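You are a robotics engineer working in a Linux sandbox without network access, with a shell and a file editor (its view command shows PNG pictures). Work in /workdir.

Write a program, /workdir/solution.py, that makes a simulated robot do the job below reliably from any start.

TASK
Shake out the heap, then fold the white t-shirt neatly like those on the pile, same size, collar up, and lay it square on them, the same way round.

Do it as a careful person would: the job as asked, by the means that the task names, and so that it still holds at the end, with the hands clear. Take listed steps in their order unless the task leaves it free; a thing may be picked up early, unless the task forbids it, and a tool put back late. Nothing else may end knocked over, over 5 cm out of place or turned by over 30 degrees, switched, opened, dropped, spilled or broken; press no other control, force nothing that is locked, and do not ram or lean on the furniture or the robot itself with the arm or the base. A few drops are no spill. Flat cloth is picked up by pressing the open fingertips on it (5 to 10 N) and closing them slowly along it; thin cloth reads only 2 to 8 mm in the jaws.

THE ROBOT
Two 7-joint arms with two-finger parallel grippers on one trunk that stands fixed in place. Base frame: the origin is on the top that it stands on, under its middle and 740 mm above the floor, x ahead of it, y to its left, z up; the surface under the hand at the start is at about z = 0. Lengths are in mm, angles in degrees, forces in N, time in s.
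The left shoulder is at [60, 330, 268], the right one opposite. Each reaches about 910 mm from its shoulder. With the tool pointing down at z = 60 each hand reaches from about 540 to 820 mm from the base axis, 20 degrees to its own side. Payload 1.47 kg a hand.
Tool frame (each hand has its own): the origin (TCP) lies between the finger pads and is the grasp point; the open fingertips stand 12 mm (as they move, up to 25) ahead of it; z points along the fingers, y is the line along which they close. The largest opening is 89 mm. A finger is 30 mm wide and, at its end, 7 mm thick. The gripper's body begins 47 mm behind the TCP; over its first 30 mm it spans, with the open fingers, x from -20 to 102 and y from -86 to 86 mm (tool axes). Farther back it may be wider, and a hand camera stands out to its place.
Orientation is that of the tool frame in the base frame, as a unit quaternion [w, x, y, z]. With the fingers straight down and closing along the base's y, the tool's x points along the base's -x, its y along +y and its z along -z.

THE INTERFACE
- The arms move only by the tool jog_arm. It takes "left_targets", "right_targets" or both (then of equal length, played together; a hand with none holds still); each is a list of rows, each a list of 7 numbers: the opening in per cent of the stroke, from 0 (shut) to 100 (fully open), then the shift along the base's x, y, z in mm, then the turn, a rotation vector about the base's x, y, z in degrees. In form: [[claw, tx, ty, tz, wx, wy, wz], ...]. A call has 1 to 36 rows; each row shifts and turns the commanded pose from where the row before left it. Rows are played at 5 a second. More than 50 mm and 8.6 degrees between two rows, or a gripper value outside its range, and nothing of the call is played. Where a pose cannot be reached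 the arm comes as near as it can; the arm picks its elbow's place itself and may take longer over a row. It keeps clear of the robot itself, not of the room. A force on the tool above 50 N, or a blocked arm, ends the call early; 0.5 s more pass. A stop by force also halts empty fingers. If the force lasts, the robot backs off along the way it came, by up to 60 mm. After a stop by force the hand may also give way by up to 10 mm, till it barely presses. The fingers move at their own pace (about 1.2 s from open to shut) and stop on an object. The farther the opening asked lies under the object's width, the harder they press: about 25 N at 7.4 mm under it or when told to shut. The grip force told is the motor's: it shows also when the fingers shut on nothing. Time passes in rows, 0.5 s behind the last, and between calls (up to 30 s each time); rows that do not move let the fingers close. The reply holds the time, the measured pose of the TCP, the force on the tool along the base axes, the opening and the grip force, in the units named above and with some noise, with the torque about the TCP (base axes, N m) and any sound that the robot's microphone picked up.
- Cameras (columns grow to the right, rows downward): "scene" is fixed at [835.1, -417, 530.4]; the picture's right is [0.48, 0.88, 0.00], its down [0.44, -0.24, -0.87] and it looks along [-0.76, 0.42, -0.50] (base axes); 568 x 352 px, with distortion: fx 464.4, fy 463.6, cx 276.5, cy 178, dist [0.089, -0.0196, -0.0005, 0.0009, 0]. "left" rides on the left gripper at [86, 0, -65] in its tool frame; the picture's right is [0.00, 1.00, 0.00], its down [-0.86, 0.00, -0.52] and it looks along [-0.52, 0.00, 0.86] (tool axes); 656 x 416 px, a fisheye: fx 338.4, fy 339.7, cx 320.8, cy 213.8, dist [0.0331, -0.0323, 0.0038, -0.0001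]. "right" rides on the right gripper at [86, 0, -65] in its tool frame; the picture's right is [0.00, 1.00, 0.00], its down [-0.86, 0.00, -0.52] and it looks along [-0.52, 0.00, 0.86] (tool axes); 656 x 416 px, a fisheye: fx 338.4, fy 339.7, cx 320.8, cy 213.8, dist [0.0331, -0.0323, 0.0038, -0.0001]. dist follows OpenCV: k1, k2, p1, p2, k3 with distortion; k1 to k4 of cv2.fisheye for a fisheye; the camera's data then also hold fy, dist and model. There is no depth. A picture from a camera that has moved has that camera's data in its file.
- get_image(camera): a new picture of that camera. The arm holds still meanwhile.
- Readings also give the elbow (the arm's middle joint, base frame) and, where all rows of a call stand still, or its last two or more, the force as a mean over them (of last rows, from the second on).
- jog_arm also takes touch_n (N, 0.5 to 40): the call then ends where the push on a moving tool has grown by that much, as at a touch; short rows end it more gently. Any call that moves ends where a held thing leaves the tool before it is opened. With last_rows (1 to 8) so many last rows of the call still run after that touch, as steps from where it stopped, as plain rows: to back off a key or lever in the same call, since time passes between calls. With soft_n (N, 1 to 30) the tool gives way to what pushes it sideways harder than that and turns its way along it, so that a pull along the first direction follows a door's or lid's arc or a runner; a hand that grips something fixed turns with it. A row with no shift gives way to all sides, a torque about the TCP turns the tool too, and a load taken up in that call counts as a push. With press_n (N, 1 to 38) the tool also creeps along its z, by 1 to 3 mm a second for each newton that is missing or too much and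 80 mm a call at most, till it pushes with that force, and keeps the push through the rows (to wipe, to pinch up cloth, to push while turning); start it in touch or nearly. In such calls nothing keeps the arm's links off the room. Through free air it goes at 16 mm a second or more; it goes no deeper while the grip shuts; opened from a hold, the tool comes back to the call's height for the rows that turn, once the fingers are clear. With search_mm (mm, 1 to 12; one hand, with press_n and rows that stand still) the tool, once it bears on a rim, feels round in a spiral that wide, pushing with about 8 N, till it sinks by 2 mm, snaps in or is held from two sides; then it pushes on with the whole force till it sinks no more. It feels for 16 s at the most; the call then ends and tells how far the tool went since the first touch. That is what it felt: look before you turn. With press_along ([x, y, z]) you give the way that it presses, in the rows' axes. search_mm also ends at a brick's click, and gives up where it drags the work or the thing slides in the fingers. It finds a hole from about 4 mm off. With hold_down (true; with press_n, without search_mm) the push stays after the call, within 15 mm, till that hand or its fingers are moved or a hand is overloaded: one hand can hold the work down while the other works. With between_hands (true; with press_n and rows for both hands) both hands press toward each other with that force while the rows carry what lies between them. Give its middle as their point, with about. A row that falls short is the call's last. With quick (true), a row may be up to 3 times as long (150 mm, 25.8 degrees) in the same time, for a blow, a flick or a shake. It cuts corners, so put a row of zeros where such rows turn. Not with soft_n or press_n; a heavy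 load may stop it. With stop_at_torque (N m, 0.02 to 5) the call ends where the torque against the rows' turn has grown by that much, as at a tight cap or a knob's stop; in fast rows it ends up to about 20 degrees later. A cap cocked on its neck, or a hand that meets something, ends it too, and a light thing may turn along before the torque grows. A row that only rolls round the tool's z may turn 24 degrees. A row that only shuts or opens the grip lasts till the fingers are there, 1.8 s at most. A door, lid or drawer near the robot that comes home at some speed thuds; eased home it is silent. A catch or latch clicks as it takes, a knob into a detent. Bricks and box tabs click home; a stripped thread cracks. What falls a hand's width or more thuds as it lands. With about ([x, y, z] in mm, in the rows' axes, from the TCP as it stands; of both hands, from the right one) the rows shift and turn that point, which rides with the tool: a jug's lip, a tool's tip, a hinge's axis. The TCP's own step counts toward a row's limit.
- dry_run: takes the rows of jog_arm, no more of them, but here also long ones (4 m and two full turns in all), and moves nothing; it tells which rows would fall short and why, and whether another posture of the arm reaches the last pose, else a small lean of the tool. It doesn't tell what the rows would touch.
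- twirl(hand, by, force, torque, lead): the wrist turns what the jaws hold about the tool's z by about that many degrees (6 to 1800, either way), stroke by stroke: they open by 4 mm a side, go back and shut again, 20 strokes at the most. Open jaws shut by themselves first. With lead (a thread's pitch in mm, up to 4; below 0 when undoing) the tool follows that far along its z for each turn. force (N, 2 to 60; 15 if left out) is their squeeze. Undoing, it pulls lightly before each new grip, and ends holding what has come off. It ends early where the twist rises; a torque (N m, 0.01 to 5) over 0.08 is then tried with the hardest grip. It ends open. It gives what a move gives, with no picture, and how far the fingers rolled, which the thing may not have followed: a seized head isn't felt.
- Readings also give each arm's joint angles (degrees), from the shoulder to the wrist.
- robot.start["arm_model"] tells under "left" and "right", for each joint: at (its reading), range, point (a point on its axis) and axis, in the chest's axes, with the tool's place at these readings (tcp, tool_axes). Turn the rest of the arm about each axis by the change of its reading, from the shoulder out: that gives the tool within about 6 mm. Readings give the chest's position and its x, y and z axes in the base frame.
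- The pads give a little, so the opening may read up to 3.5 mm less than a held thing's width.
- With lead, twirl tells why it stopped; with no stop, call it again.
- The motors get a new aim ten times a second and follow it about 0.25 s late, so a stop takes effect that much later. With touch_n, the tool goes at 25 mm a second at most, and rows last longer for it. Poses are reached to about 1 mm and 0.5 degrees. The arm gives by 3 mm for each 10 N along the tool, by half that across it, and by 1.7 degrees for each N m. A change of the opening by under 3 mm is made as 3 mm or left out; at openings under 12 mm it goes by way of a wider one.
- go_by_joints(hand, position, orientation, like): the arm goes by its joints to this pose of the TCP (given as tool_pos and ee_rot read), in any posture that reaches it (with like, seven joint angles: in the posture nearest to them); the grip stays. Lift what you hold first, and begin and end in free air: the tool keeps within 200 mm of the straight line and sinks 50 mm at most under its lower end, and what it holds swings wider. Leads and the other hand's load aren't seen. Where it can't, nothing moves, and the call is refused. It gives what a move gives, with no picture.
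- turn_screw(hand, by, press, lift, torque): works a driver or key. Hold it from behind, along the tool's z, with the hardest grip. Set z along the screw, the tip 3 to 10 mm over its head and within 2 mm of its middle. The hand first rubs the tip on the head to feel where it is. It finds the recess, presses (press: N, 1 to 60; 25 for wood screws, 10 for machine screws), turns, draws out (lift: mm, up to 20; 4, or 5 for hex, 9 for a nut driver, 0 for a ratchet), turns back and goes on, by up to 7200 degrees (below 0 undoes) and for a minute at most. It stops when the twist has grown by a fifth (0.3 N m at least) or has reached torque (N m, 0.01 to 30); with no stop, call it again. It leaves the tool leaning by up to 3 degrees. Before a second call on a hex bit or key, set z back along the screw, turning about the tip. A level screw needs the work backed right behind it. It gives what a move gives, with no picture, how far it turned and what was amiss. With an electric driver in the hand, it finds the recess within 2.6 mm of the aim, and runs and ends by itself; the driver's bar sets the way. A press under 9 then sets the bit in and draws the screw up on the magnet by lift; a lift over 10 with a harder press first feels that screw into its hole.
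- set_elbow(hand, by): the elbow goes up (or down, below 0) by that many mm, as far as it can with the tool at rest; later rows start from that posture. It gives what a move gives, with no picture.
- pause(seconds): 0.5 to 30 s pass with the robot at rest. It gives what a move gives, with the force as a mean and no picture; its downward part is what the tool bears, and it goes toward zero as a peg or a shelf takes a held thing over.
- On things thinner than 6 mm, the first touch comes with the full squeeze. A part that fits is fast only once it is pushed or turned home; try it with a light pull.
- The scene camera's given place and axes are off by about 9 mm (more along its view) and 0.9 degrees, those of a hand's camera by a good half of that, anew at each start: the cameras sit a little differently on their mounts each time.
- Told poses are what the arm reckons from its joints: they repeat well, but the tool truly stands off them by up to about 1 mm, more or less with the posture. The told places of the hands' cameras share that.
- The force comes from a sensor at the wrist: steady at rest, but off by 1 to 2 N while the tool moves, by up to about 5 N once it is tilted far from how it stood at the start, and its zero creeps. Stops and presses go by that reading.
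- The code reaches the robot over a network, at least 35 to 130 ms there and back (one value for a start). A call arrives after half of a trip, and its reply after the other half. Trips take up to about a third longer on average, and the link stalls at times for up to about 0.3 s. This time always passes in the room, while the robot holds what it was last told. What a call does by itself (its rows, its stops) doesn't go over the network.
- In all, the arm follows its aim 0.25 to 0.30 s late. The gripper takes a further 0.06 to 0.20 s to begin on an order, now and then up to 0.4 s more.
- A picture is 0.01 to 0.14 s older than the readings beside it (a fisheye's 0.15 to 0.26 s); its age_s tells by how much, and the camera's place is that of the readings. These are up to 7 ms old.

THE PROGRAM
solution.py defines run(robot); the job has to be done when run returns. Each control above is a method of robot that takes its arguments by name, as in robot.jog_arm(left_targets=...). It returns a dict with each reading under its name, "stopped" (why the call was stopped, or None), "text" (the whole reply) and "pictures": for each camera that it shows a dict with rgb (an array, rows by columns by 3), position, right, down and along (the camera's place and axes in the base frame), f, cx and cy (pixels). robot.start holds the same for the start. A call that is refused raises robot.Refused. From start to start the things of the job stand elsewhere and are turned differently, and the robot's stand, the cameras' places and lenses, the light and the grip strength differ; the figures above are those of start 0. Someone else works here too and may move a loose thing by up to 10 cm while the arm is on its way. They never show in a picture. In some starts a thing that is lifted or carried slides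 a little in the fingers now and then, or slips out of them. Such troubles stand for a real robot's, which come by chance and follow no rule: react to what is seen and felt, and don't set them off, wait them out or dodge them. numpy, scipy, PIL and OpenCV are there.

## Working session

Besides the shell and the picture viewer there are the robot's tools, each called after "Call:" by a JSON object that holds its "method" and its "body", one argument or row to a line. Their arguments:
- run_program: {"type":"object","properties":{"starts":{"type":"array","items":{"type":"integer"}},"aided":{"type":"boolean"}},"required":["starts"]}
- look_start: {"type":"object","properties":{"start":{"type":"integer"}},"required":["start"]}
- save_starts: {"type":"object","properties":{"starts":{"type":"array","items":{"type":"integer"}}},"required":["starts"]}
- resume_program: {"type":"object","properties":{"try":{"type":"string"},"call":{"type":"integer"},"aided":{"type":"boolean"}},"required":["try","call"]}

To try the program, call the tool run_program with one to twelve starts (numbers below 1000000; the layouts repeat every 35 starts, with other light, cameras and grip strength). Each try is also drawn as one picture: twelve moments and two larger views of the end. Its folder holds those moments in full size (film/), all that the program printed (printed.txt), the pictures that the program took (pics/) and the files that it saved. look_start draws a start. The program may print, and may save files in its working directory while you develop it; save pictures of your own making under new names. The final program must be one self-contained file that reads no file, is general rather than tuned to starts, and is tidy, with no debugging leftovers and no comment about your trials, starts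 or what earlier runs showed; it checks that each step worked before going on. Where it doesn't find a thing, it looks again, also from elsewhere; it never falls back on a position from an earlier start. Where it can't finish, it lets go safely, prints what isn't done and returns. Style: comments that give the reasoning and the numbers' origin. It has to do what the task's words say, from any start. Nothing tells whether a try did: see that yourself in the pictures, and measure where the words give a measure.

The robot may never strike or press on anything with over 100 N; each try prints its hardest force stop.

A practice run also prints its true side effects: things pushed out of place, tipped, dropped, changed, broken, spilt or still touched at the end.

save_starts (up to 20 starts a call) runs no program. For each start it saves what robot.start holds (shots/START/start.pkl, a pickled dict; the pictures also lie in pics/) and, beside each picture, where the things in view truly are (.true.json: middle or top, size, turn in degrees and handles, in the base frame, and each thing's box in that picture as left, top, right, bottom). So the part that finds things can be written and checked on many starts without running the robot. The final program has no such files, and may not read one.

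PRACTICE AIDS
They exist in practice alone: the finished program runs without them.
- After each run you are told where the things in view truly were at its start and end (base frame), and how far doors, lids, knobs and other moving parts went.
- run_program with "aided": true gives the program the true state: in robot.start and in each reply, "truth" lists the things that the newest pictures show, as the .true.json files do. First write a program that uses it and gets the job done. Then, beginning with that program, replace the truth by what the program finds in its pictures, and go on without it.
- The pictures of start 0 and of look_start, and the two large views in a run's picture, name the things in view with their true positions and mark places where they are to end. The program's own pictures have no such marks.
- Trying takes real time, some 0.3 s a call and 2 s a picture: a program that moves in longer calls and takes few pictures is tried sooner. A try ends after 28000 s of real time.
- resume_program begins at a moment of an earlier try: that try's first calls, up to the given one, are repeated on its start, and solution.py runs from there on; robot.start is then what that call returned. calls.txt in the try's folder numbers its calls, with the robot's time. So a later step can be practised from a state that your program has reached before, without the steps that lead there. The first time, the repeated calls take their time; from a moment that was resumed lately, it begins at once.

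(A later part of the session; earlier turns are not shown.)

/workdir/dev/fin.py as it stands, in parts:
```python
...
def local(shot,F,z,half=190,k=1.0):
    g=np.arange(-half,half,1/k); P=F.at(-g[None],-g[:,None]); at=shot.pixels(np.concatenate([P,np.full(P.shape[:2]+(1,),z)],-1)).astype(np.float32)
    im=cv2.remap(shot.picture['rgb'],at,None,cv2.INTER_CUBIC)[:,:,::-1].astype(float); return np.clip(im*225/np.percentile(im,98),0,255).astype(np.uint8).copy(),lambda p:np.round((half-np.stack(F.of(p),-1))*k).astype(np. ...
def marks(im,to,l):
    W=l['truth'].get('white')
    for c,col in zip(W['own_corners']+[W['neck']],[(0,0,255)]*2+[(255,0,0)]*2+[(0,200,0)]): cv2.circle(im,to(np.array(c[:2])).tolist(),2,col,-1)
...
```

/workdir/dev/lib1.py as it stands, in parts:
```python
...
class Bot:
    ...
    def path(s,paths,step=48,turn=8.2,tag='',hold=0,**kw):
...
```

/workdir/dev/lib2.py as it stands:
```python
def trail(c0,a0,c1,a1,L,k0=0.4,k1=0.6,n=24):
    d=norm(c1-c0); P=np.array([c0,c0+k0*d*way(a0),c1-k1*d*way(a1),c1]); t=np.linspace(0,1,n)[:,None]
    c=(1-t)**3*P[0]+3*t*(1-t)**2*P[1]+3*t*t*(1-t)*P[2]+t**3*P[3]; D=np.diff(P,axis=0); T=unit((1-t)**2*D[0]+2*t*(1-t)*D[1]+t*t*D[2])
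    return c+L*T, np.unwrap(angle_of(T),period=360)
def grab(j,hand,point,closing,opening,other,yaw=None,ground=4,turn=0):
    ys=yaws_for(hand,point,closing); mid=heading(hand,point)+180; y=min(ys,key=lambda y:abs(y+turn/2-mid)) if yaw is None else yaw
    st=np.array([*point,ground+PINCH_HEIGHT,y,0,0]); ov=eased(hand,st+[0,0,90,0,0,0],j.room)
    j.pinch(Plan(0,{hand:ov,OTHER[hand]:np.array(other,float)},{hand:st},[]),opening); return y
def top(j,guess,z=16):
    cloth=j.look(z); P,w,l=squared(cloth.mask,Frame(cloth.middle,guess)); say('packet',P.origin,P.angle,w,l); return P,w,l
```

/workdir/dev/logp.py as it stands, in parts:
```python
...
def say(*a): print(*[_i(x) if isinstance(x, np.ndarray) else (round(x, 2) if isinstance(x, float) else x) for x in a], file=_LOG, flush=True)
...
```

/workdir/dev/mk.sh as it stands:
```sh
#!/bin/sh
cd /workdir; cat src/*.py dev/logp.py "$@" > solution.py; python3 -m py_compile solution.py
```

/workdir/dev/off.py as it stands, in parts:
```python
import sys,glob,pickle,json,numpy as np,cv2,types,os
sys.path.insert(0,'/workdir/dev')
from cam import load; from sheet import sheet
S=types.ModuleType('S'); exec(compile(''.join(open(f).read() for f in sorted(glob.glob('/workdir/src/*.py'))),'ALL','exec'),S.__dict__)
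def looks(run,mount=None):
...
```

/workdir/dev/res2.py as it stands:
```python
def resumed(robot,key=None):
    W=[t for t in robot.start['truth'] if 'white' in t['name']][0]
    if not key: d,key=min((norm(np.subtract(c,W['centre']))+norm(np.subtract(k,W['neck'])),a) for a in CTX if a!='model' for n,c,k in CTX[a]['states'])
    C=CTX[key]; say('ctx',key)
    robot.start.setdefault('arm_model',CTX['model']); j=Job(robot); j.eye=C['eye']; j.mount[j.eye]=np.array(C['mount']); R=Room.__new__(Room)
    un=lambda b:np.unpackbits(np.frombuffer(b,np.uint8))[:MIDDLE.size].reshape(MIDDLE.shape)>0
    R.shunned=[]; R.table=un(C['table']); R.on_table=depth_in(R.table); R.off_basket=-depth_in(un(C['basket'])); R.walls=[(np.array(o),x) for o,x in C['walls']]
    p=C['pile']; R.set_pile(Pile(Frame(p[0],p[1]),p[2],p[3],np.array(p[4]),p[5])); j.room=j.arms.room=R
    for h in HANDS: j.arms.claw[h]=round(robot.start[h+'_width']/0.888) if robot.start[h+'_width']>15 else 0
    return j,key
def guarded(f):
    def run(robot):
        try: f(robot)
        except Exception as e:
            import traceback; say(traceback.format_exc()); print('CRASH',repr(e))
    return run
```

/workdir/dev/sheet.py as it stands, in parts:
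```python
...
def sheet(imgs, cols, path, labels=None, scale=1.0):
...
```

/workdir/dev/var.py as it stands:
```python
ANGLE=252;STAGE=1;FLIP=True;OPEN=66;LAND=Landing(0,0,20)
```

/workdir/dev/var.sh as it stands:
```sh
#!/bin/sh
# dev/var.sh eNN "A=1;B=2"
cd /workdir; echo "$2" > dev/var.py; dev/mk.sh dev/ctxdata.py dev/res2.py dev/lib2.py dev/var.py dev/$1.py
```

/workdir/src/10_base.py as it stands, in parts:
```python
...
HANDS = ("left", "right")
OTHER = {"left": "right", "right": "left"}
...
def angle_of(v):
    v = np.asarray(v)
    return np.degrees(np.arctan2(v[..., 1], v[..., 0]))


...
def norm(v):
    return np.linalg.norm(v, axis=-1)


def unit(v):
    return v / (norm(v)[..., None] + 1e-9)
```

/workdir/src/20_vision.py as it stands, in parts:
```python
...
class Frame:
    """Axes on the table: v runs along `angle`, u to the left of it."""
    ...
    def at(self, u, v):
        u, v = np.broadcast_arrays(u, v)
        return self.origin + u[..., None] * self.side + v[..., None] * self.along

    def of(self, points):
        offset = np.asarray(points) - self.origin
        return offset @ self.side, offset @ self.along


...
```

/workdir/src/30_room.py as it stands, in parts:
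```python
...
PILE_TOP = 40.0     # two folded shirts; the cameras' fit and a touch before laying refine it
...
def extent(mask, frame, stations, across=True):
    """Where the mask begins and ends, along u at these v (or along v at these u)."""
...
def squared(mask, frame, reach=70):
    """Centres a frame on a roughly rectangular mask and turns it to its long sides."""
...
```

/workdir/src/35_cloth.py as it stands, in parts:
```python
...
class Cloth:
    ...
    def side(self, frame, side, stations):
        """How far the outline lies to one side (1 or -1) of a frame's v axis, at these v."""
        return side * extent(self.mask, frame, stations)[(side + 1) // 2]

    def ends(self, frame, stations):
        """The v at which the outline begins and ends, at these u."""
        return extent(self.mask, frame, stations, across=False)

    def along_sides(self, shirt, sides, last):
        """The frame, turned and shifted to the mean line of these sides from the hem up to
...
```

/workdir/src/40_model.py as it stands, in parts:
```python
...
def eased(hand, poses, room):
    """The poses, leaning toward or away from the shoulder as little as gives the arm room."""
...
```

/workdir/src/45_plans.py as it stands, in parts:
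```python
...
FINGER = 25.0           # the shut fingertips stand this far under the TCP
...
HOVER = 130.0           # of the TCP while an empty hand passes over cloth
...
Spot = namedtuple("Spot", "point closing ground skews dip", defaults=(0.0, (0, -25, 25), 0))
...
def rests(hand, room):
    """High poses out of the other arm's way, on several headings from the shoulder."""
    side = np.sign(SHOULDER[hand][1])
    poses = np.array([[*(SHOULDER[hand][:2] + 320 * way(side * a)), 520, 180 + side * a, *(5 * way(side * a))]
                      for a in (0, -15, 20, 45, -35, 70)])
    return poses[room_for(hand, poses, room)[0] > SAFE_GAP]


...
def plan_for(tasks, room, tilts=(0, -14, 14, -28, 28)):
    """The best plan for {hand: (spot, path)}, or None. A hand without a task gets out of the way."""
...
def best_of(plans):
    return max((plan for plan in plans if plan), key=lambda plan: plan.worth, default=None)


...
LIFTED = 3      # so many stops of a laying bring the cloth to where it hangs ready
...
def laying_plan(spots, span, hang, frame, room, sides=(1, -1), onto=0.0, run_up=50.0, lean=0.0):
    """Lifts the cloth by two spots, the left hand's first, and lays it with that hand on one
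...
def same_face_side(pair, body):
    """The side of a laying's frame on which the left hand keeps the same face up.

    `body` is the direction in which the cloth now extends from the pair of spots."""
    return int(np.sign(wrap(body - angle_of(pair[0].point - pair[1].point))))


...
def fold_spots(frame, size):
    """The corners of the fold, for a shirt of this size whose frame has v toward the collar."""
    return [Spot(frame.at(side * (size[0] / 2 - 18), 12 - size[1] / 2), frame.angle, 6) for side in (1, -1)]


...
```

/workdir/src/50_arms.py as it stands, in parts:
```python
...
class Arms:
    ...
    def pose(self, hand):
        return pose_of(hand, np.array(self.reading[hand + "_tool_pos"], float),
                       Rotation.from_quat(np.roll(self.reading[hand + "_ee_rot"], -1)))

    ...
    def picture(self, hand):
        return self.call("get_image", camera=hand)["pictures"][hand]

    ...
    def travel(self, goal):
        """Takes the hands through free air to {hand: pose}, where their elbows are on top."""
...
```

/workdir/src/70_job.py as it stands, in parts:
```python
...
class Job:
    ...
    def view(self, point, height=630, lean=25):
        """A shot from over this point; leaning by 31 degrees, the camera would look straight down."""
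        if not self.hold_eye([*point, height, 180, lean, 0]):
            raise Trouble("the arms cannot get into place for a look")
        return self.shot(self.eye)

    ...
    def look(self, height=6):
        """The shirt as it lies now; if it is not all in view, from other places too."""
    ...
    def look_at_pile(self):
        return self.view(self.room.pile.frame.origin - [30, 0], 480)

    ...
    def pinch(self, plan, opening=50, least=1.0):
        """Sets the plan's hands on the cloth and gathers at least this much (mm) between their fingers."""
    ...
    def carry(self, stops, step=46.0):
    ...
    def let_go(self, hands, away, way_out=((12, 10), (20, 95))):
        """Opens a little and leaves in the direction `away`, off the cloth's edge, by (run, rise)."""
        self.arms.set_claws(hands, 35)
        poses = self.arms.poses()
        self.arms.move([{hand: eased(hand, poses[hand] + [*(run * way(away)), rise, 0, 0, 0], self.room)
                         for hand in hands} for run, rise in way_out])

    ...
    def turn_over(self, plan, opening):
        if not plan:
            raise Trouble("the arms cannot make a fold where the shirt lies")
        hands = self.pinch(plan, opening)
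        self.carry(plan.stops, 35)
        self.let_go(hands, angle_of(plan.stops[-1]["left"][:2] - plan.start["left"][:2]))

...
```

View /workdir/out/a.png

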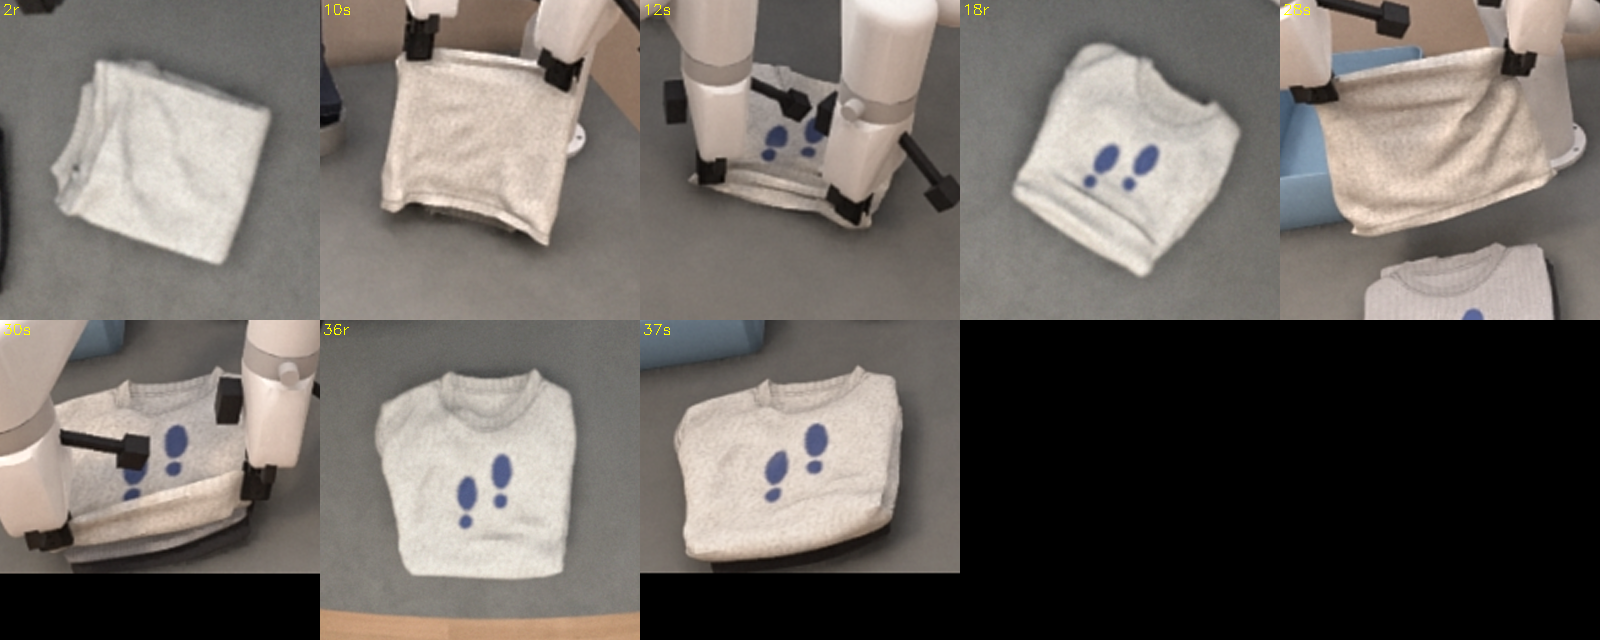

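```bash
cd /workdir; python3 dev/fin.py 042; cat > dev/zoom.py <<'EOF'
# top views of all eye pictures of a run, in the shirt's frame, with ticks.  zoom.py NNN [z]
import sys; sys.path.insert(0,'/workdir/dev')
from off import *; from fin import local,marks
ims=[]
for a in sys.argv[1:]:
  k,*ns=a.split('@'); k,*st=k.split(':')
  for run in sorted(glob.glob(f'/workdir/runs/{k}_start{st[0] if st else "*"}')):
    for l in looks(run):
        if l['cam']=='scene' or ns and str(l['n']) not in ns[0].split(','): continue
        W=l['truth']['white']; c=np.array(W['centre'],float); on=c[2]>40; ang=S.angle_of(np.array(W['neck'][:2])-c[:2]); F=S.Frame(c[:2],ang)
        if on: G=l['truth']['grey']; F=S.Frame(G['centre'][:2],G['yaw']+90)
        im,to=local(l['shot'],F,54 if on else 14,170,1.15)
        cv2.polylines(im,[to(F.at(np.array([-1,1,1,-1])*107.5,np.array([-1,-1,1,1])*122))],True,(0,0,255),1); marks(im,to,l); cv2.putText(im,f"{run[14:].replace('_start',':')}@{l['n']} top {W['top_z']:.0f}",(2,14),0,.5,(0,255,255),1); ims.append(im)
sheet(ims,min(len(ims),4),'/workdir/out/a.png')
EOF
python3 dev/zoom.py 042
```

```text
042:11 size 231x248 edges(L,R,collar,fold) [4, 12, -11, 15] max [14, 20, 1, 20] turn 2 fill 0.84 neck [-27, 116] top 83.0
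```

View /workdir/out/a.png

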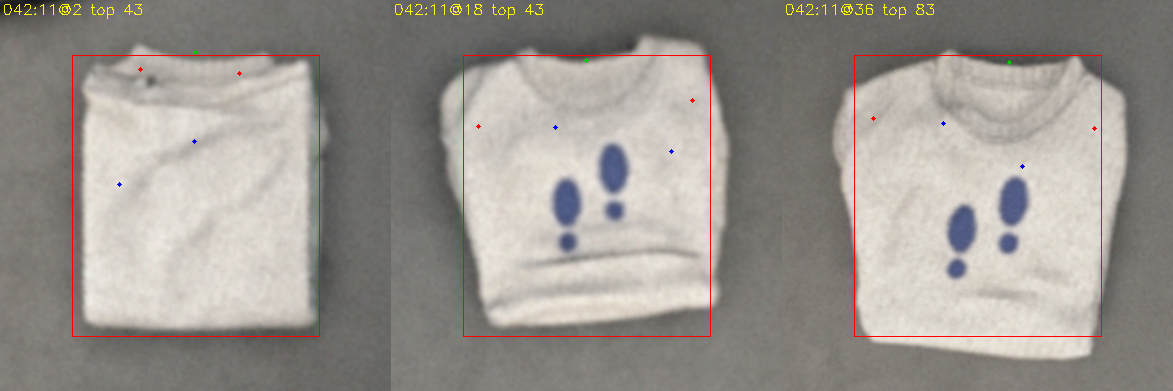

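```bash
cd /workdir && cat > dev/e33.py <<'EOF'
def measure(j,angle):
    cloth=j.look(16); F,w,l=squared(cloth.mask,Frame(cloth.middle,angle)); u,v=F.of(cloth.edge)
    l2=v.max()+l/2; F=Frame(F.at(0,(l2-l)/2),F.angle)
    say('packet',F.origin,F.angle,float(w),float(l),float(l2), np.ptp(F.of(cloth.edge),axis=1), 'widths', np.diff(extent(cloth.mask,F,np.arange(-100,101,25)),axis=0)); return cloth,F,(w,l2)
def roll(j,F,size):
    spots=fold_spots(F,size); D=BACK
    arc=[(-30,80,0),(-D/2,HIGH,0),(-D,HIGH,0),(-D+150,HIGH+15,.5),(-D+310,HIGH,1),(-D+385,75,1),(-D+425,36,1)]
    paths=[[[*(s.point+v*F.along),z,0,*(-t*20*F.along),1] for v,z,t in arc] for s in spots]
    plan=best_of(plan_for(dict(zip(hands,zip(spots,paths))),j.room) for hands in (HANDS,HANDS[::-1]))
    for s in plan.stops: say(s['left'],s['right'])
    hands=j.pinch(plan,OPEN,4); j.carry(plan.stops,40); j.arms.picture('scene'); j.let_go(hands,F.angle,((12,6),(25,8),(28,95)))
def collar_carry(j,cloth,F,size,goal,onto):
    us=[side*(cloth.side(F,side,[size[1]/2-65])[0]-18) for side in (1,-1)]
    vs=cloth.ends(F,us)[1]-INSET; say('collar spots',np.array(us),vs)
    spots=[Spot(F.at(u,v),F.angle,6) for u,v in zip(us,vs)]; hang=vs.mean()-GATHER+size[1]/2
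    laid=Frame(goal.at(np.mean(us),vs.mean()-GATHER),goal.angle)
    plan=best_of(laying_plan(pair,us[0]-us[1]+4,hang,laid,j.room,[same_face_side(pair,F.angle+180)],onto,10,0) for pair in (spots,spots[::-1]))
    if not plan: return None
    for s in plan.stops: say(s['left'],s['right'])
    hands=j.pinch(plan,OPEN2,4)
    j.carry(plan.stops[:LIFTED],40); j.arms.picture('scene')
    j.carry(plan.stops[LIFTED:],35); j.arms.picture('scene')
    j.let_go(hands,goal.angle,((8,8),(20,10),(22,95))); return True
@guarded
def run(robot):
    j,key=resumed(robot,'017:11'); pile=j.room.pile; R=j.room
    cloth,F,size=measure(j,ANGLE)
    if ROLL:
        roll(j,F,size); cloth,F,size=measure(j,ANGLE+180)
    if CARRY and not collar_carry(j,cloth,F,size,pile.frame,PILE_TOP+10):
        for a in (150,140,130,120):
            if collar_carry(j,cloth,F,size,Frame([370,0],a),0): break
        cloth,F,size=measure(j,a)
        collar_carry(j,cloth,F,size,pile.frame,PILE_TOP+10)
    if CARRY: j.look_at_pile(); j.arms.picture('scene')
EOF
dev/var.sh e33 "ANGLE=252;ROLL=1;CARRY=1;BACK=180;HIGH=150;OPEN=60;OPEN2=70;INSET=14;GATHER=12"
```

```text
(no output)
```

Call:
{"method": "resume_program", "body": {
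  "try": "041_start11",
  "call": 142,
  "aided": true
}}

```text
start 11: the program ran to its end; ended at 366 s after 36 calls; force stops 0; side effects: none; picture: runs/043_start11/film.png
truly, at the start (base frame, mm): white t-shirt middle [386.0, -70.0, 36.0], its own corners (two of the hem, then the upper outer ends) [[399.0, -139.0, 2.0], [369.0, -94.0, 2.0], [384.0, 38.0, 1.0], [463.0, -97.0, 11.0]], the middle of its top edge [393.0, -32.0, 40.0], 16% lying open; folded grey t-shirt middle [406.0, -427.0, 31.0], turned 95.0 degrees; folded black t-shirt middle [404.0, -422.0, 10.0], turned 92.0 degrees
truly, at the end (base frame, mm): white t-shirt middle [444.0, -394.0, 44.0], its own corners (two of the hem, then the upper outer ends) [[384.0, -303.0, 24.0], [460.0, -238.0, 4.0], [451.0, -351.0, 46.0], [444.0, -523.0, 3.0]], the middle of its top edge [307.0, -422.0, 43.0], 36% lying open; folded grey t-shirt middle [406.0, -427.0, 31.0], turned 95.0 degrees
```

```bash
cd /workdir; cut -c1-200 runs/043_start11/log.txt | grep -v "go_by\|^\[\|hold_eye"; python3 dev/pics.py - right,scene 320
```

```text
ctx 017:11
2 t=294 pic right own [272,-203,18] [353,-230,20] [398,-139,9] [325,-157,12] neck [303,-231,2] top 43.0
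packet [332,-117] 251.89 199.0 232.0 241.34 [210,244] widths [196,197,197,199,203,197,209,199,168]
  pinch -9.19 ('l', [444, -39, 48, 187, -28, -3]) ('r', [289, 11, 48, 342, 0, 0])
5 [9] t=304 pinch<roll L[444,-39,136,187,-28,-3] w53.7 F[0,0,0] e3 R[289,11,136,342,0,0] w53.7 F[0,0,0] e2 
6 [12] t=305 pinch<roll L[443,-39,48,187,-28,-3] w53.7 F[0,0,0] e4 R[288,12,48,342,0,0] w53.7 F[0,0,0] e4 
7 [21] t=307 pinch<roll L[444,-40,29,187,-28,-3] w53.7 F[-1,0,1] e4 R[289,12,31,342,0,0] w54.0 F[0,0,4] e5 
8 [37] t=309 pinch<roll L[445,-40,31,187,-28,-3] w7.5 F[-1,0,6] e4 R[291,13,34,342,0,0] w7.5 F[1,-1,7] e5 
9 [84] t=315 carry<roll L[368,-272,39,187,0,-28] w7.5 F[-1,3,8] e42 R[214,-222,37,342,-13,5] w6.3 F[1,3,12] e58 
10 t=315 pic scene own [322,-74,2] [411,-131,4] [394,-186,12] [348,-114,14] neck [380,-49,2] top 37.0
11 [103] t=318 let_go<roll L[368,-272,42,187,0,-28] w31.5 F[-1,0,2] e43 R[216,-223,39,342,-13,6] w31.2 F[0,0,1] e60 
12 [109] t=319 let_go<roll L[358,-298,128,187,0,-27] w31.2 F[-1,0,0] e23 R[201,-250,127,342,-19,2] w31.2 F[0,0,0] e87 
16 t=328 pic right own [315,-88,2] [403,-145,4] [385,-199,13] [340,-127,13] neck [373,-62,2] top 41.0
packet [321,-166] 424.84 213.0 255.0 263.76 [228,266] widths [200,202,206,213,214,220,218,209,188]
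collar spots [96,-79] [83,99]
  pinch -5.19 ('l', [434, -110, 48, 155, -13, 6]) ('r', [269, -50, 48, 180, 14, 0])
19 [120] t=337 pinch<collar_carry L[434,-110,136,155,-13,6] w62.4 F[-1,1,0] e3 R[269,-50,136,180,14,0] w62.1 F[0,0,0] e4 
20 [122] t=338 pinch<collar_carry L[434,-110,48,155,-13,6] w62.4 F[0,0,0] e4 R[268,-50,47,180,14,0] w62.1 F[0,0,0] e3 
21 [132] t=340 pinch<collar_carry L[434,-111,28,155,-13,6] w62.4 F[-1,1,2] e4 R[269,-50,31,180,14,0] w62.4 F[0,-1,4] e1 
22 [150] t=342 pinch<collar_carry L[435,-112,31,155,-12,5] w5.1 F[-2,0,6] e4 R[269,-50,35,180,14,0] w4.8 F[1,-1,6] e1 
23 [166] t=346 carry<collar_carry L[520,-194,296,212,9,-15] w4.5 F[-1,0,0] e11 R[379,-302,297,237,7,0] w4.5 F[1,1,0] e188 
25 [190] t=350 carry<collar_carry L[543,-329,296,269,21,-30] w3.9 F[-1,0,-1] e22 R[555,-505,297,294,0,-1] w4.5 F[0,1,0] e17 
26 t=350 pic scene own [393,-299,21] [452,-237,4] [508,-320,110] [486,-523,160] neck [530,-400,256] top 288.0
27 [210] t=353 carry<collar_carry L[324,-344,81,269,2,-5] w3.9 F[-1,0,0] e21 R[337,-523,81,294,0,0] w4.5 F[1,1,0] e31 
28 t=353 pic scene own [384,-304,25] [460,-238,4] [451,-351,46] [444,-523,3] neck [310,-417,46] top 87.0
29 [219] t=355 let_go<collar_carry L[324,-344,81,269,2,-5] w30.9 F[0,1,0] e21 R[337,-523,81,294,0,0] w31.2 F[0,0,0] e31 
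30 [225] t=356 let_go<collar_carry L[302,-346,176,269,2,-5] w30.9 F[0,1,0] e17 R[315,-525,176,294,0,0] w31.5 F[0,0,0] e71 
35 t=366 pic right own [384,-303,24] [460,-238,4] [451,-351,46] [444,-523,3] neck [307,-422,43] top 85.0
36 t=366 pic scene own [384,-303,24] [460,-238,4] [451,-351,46] [444,-523,3] neck [307,-422,43] top 85.0
{'white': ([444.0, -394.0, 44.0], None, 85.0), 'black': ([404.0, -422.0, 10.0], 92.0, None), 'grey': ([406.0, -427.0, 31.0], 95.0, None), 'washing basket': ([26.0, -602.0, 45.0], 2.0, None)}
```

View /workdir/out/a.png

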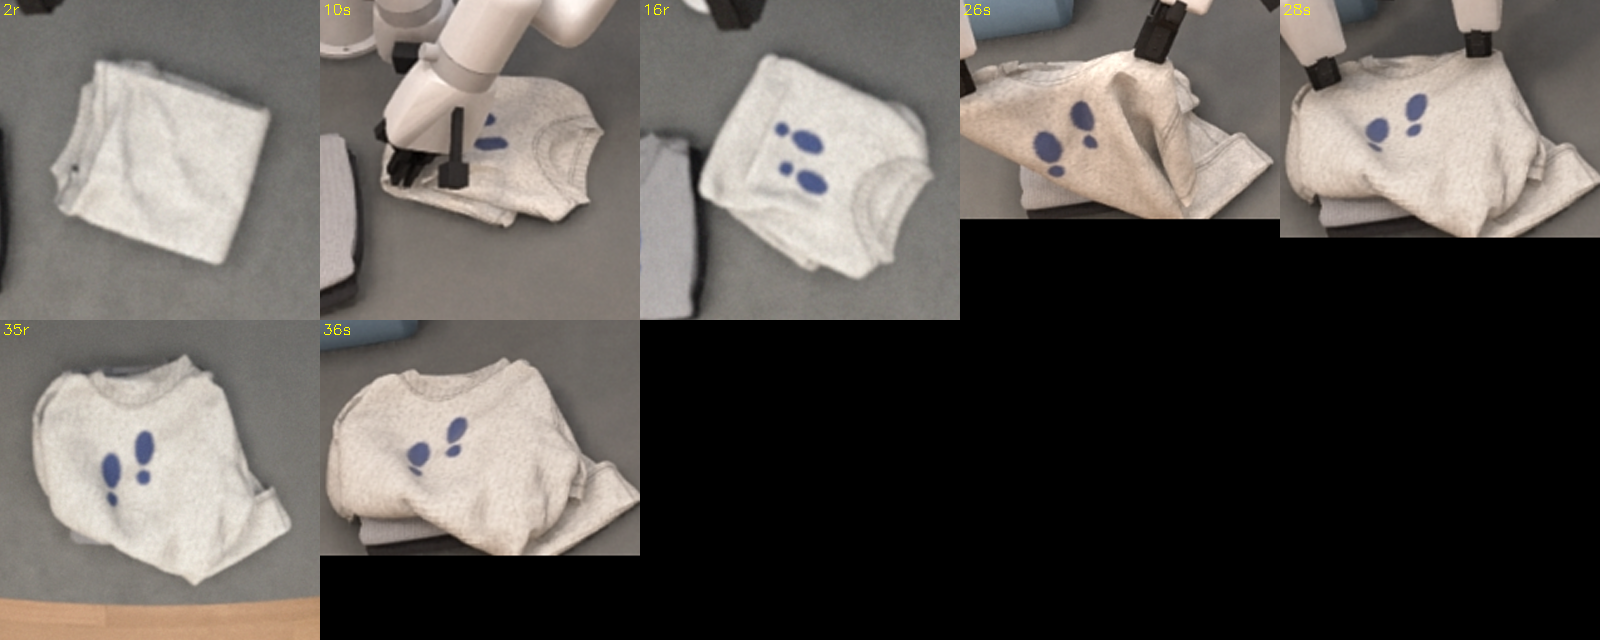

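```bash
cd /workdir; sed -n '1,/^def roll/p' dev/e33.py | head -n -1 > dev/e34.py; cat >> dev/e34.py <<'EOF'
def stroke(j,hand,F):
    # F: origin at the hinge's middle, v toward the collar
    A=j.arms; p=A.pose(hand); o=OTHER[hand]
    q=lambda v,z: eased(hand,[*F.at(0,v),z,p[3],0,0],j.room)
    A.travel({hand:q(-70,HOVER),o:rests(o,j.room)[0]})
    A.move([{hand:q(v,z)} for v,z in STROKE],25)
@guarded
def run(robot):
    j,key=resumed(robot,'017:11'); shirt=Frame([440,200],252)
    cloth=j.look(10); pile=j.room.pile
    shirt,edges=cloth.along_sides(shirt,(1,-1),430)
    neck,length=shirt.of(cloth.neck(shirt))
    across=edges[:,-1]+[-SIDE,SIDE]; vs=cloth.ends(shirt,across)[1]-INSET; vs[:]=vs.min() if LEVEL else vs; places=list(zip(across,vs))
    say('places',np.array(places),'len',float(length),'edges',edges[:,-1],shirt.origin,shirt.angle)
    reach=length+SHORT
    spots=[Spot(shirt.at(u,v),shirt.angle) for u,v in places]; lands=[shirt.at(u+np.sign(u)*WIDEN,reach-v) for u,v in places]
    paths=[]
    for spot,landing in zip(spots,lands):
        move=landing-spot.point
        paths.append([[*(spot.point+share*move),FINGER+8+rise*norm(move)/2,0,*(-tilt*LEAN*unit(move)),1] for share,rise,tilt in ARC])
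    plan=best_of(plan_for(dict(zip(hands,zip(spots,paths))),j.room) for hands in (HANDS,HANDS[::-1]))
    j.turn_over(plan,OPEN); j.arms.picture('scene')
    stroke(j,'left',Frame(np.mean(lands,0),shirt.angle+180))
    cloth,F,size=measure(j,shirt.angle+180)
    j.view(F.origin-[40,0],420)
EOF
dev/var.sh e34 "SIDE=14;INSET=16;LEVEL=1;WIDEN=2;LEAN=15;OPEN=70;SHORT=-8;ARC=((0.03,0.2,0),(0.2,0.6,0.3),(0.5,0.85,1),(0.8,0.55,1),(1,0.06,1));STROKE=((-70,62),(-30,50),(10,42),(50,40),(60,130))"
```

```text
(no output)
```

Call:
{"method": "resume_program", "body": {
  "try": "038_start11",
  "call": 127,
  "aided": true
}}

```text
start 11: the program ran to its end; ended at 301 s after 23 calls; force stops 0; side effects: none; picture: runs/044_start11/film.png
truly, at the start (base frame, mm): white t-shirt middle [386.0, -70.0, 36.0], its own corners (two of the hem, then the upper outer ends) [[399.0, -139.0, 2.0], [369.0, -94.0, 2.0], [384.0, 38.0, 1.0], [463.0, -97.0, 11.0]], the middle of its top edge [393.0, -32.0, 40.0], 16% lying open; folded grey t-shirt middle [406.0, -427.0, 31.0], turned 95.0 degrees; folded black t-shirt middle [404.0, -422.0, 10.0], turned 92.0 degrees
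truly, at the end (base frame, mm): white t-shirt middle [422.0, 110.0, 14.0], its own corners (two of the hem, then the upper outer ends) [[417.0, 194.0, 6.0], [491.0, 190.0, 6.0], [494.0, 99.0, 9.0], [418.0, 151.0, 9.0]], the middle of its top edge [468.0, 230.0, 2.0], 27% lying open
```

```bash
cd /workdir; cut -c1-200 runs/044_start11/log.txt | grep -v "go_by\|^\[\|hold_eye"; python3 dev/pics.py - right,scene 400
```

```text
ctx 017:11
2 t=262 pic right own [421,203,6] [488,198,13] [403,-145,12] [324,-159,21] neck [308,-244,2] top 40.0
places [87,444,-79,444] len 487.47 edges [101,-93] [456,217] 251.11
  pinch 12.06 ('r', [394, -231, 42, 161, -13, 5]) ('l', [237, -177, 42, 161, 13, -5])
5 [9] t=269 pinch<turn_over L[237,-178,130,161,13,-5] w62.4 F[0,1,0] e2 R[394,-231,130,161,-13,4] w62.4 F[0,0,0] e1 
6 [12] t=270 pinch<turn_over L[237,-177,43,161,14,-4] w62.4 F[0,0,0] e1 R[394,-231,42,161,-14,5] w62.4 F[0,0,0] e1 
7 [23] t=272 pinch<turn_over L[237,-178,28,161,14,-4] w63.6 F[0,2,7] e1 R[395,-230,25,161,-13,5] w63.6 F[0,1,6] e0 
8 [41] t=275 pinch<turn_over L[237,-178,32,161,13,-5] w6.9 F[-1,1,6] e1 R[396,-230,31,161,-13,5] w6.3 F[1,1,7] e1 
9 [65] t=280 carry<turn_over L[348,153,116,161,7,-18] w6.9 F[0,1,0] e88 R[507,96,118,161,-12,-4] w6.0 F[0,0,0] e19 
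11 [81] t=282 carry<turn_over L[368,211,42,161,3,-17] w7.2 F[0,-1,3] e9 R[526,154,44,161,-6,3] w6.0 F[0,0,2] e20 
12 [94] t=284 let_go<turn_over L[368,211,40,161,3,-17] w31.2 F[0,0,0] e8 R[526,153,42,161,-6,3] w31.2 F[0,0,0] e20 
13 [102] t=286 let_go<turn_over L[374,231,136,161,3,-17] w31.2 F[-1,0,0] e31 R[533,174,138,161,-2,8] w31.2 F[0,1,0] e19 
14 t=286 pic scene own [417,193,5] [491,190,9] [494,98,9] [418,151,9] neck [446,167,32] top 53.0
17 [119] t=293 stroke L[467,240,131,161,0,0] w31.2 F[0,0,0] e1 R[380,-330,519,180,5,0] w31.2 F[0,0,0] e0 
21 t=299 pic right own [417,194,6] [491,190,6] [494,99,9] [418,151,9] neck [468,230,2] top 48.0
packet [428,130] 431.05 208.0 237.0 255.38 [211,260] widths [208,211,209,210,209,202,202,200,161]
23 t=301 pic right own [417,194,6] [491,190,6] [494,99,9] [418,151,9] neck [468,230,2] top 48.0
{'white': ([422.0, 110.0, 14.0], None, 48.0), 'grey': ([406.0, -427.0, 31.0], 95.0, None), 'black': ([404.0, -422.0, 10.0], 92.0, None)}
```

View /workdir/out/a.png

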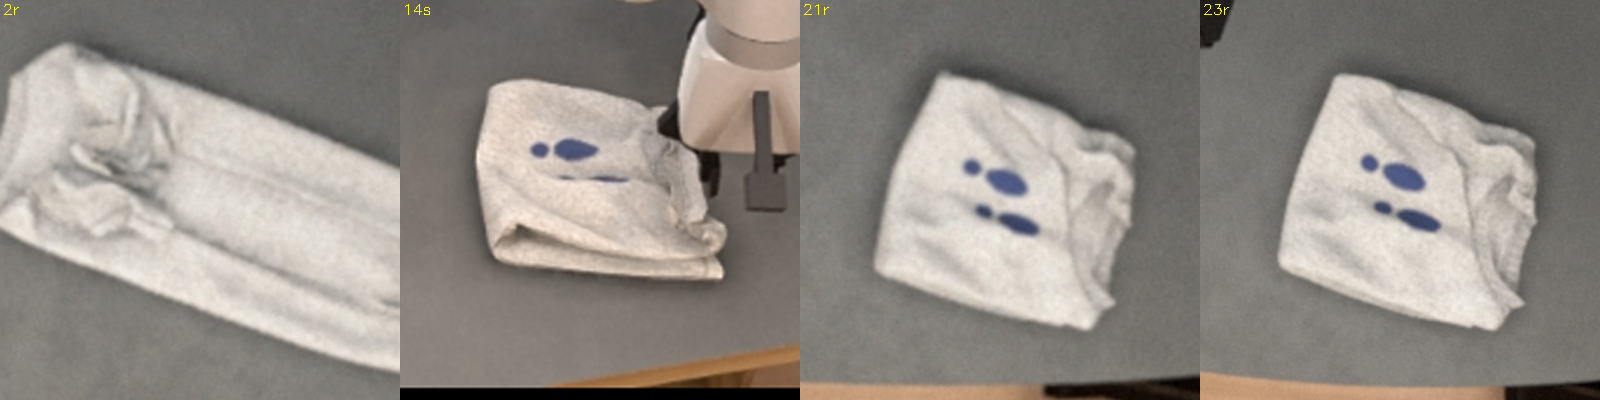

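```bash
cd /workdir; ls; ls src dev; wc -l src/*.py
```

```text
__pycache__
dev
old
out
pics
runs
shots
solution.py
src
start0
dev:
cam.py
ctx.py
ctxdata.py
design.py
e1.py
e10.py
e11.py
e12.py
e13.py
e14.py
e15.py
e16.py
e17.py
e18.py
e19.py
e2.py
e20.py
e21.py
e22.py
e23.py
e24.py
e25.py
e26.py
e27.py
e28.py
e29.py
e3.py
e30.py
e31.py
e32.py
e33.py
e34.py
e4.py
e5.py
e6.py
fake.py
feas.py
feas2.py
fin.py
flaps.py
flat.py
ids.py
kin.py
lib0.py
lib1.py
lib2.py
logp.py
mk.sh
off.py
ov.py
pics.py
post.sh
res.py
res2.py
rooms.py
row.py
sheet.py
stackim.py
t1.py
t10.py
t11.py
t12.py
t2.py
t3.py
t4.py
t5.py
t6.py
t7.py
t8.py
t9.py
tk.py
tow.py
var.py
var.sh
vis1.py
zoom.py

src:
10_base.py
20_vision.py
30_room.py
35_cloth.py
40_model.py
45_plans.py
50_arms.py
70_job.py
80_run.py
   49 src/10_base.py
  147 src/20_vision.py
  211 src/30_room.py
  178 src/35_cloth.py
  214 src/40_model.py
  405 src/45_plans.py
  150 src/50_arms.py
  432 src/70_job.py
   23 src/80_run.py
 1809 total
```

```bash
cd /workdir; cat src/00*.py src/1*.py
```

```text
from collections import namedtuple
from contextlib import suppress
from functools import cache
from heapq import heappop, heappush
from itertools import accumulate, islice, product, takewhile

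import cv2
import numpy as np
from scipy import ndimage as ndi
from scipy.optimize import least_squares
from scipy.spatial.transform import Rotation

HANDS = ("left", "right")
OTHER = {"left": "right", "right": "left"}


class Trouble(Exception):
    """A step did not work; the shirt may be in any state and has to be looked at again."""


class Missed(Trouble):
    """A pinch took nothing, so the shirt still lies as it did."""


class GiveUp(Exception):
    """The job cannot be finished."""


def way(angle):
    """Unit vector on the table for an angle in degrees."""
    a = np.radians(angle)
    return np.stack([np.cos(a), np.sin(a)], -1)


def angle_of(v):
    v = np.asarray(v)
    return np.degrees(np.arctan2(v[..., 1], v[..., 0]))


def wrap(angle, period=360):
    return (angle + period / 2) % period - period / 2


def norm(v):
    return np.linalg.norm(v, axis=-1)


def unit(v):
    return v / (norm(v)[..., None] + 1e-9)cat: 'src/00*.py': No such file or directory
```

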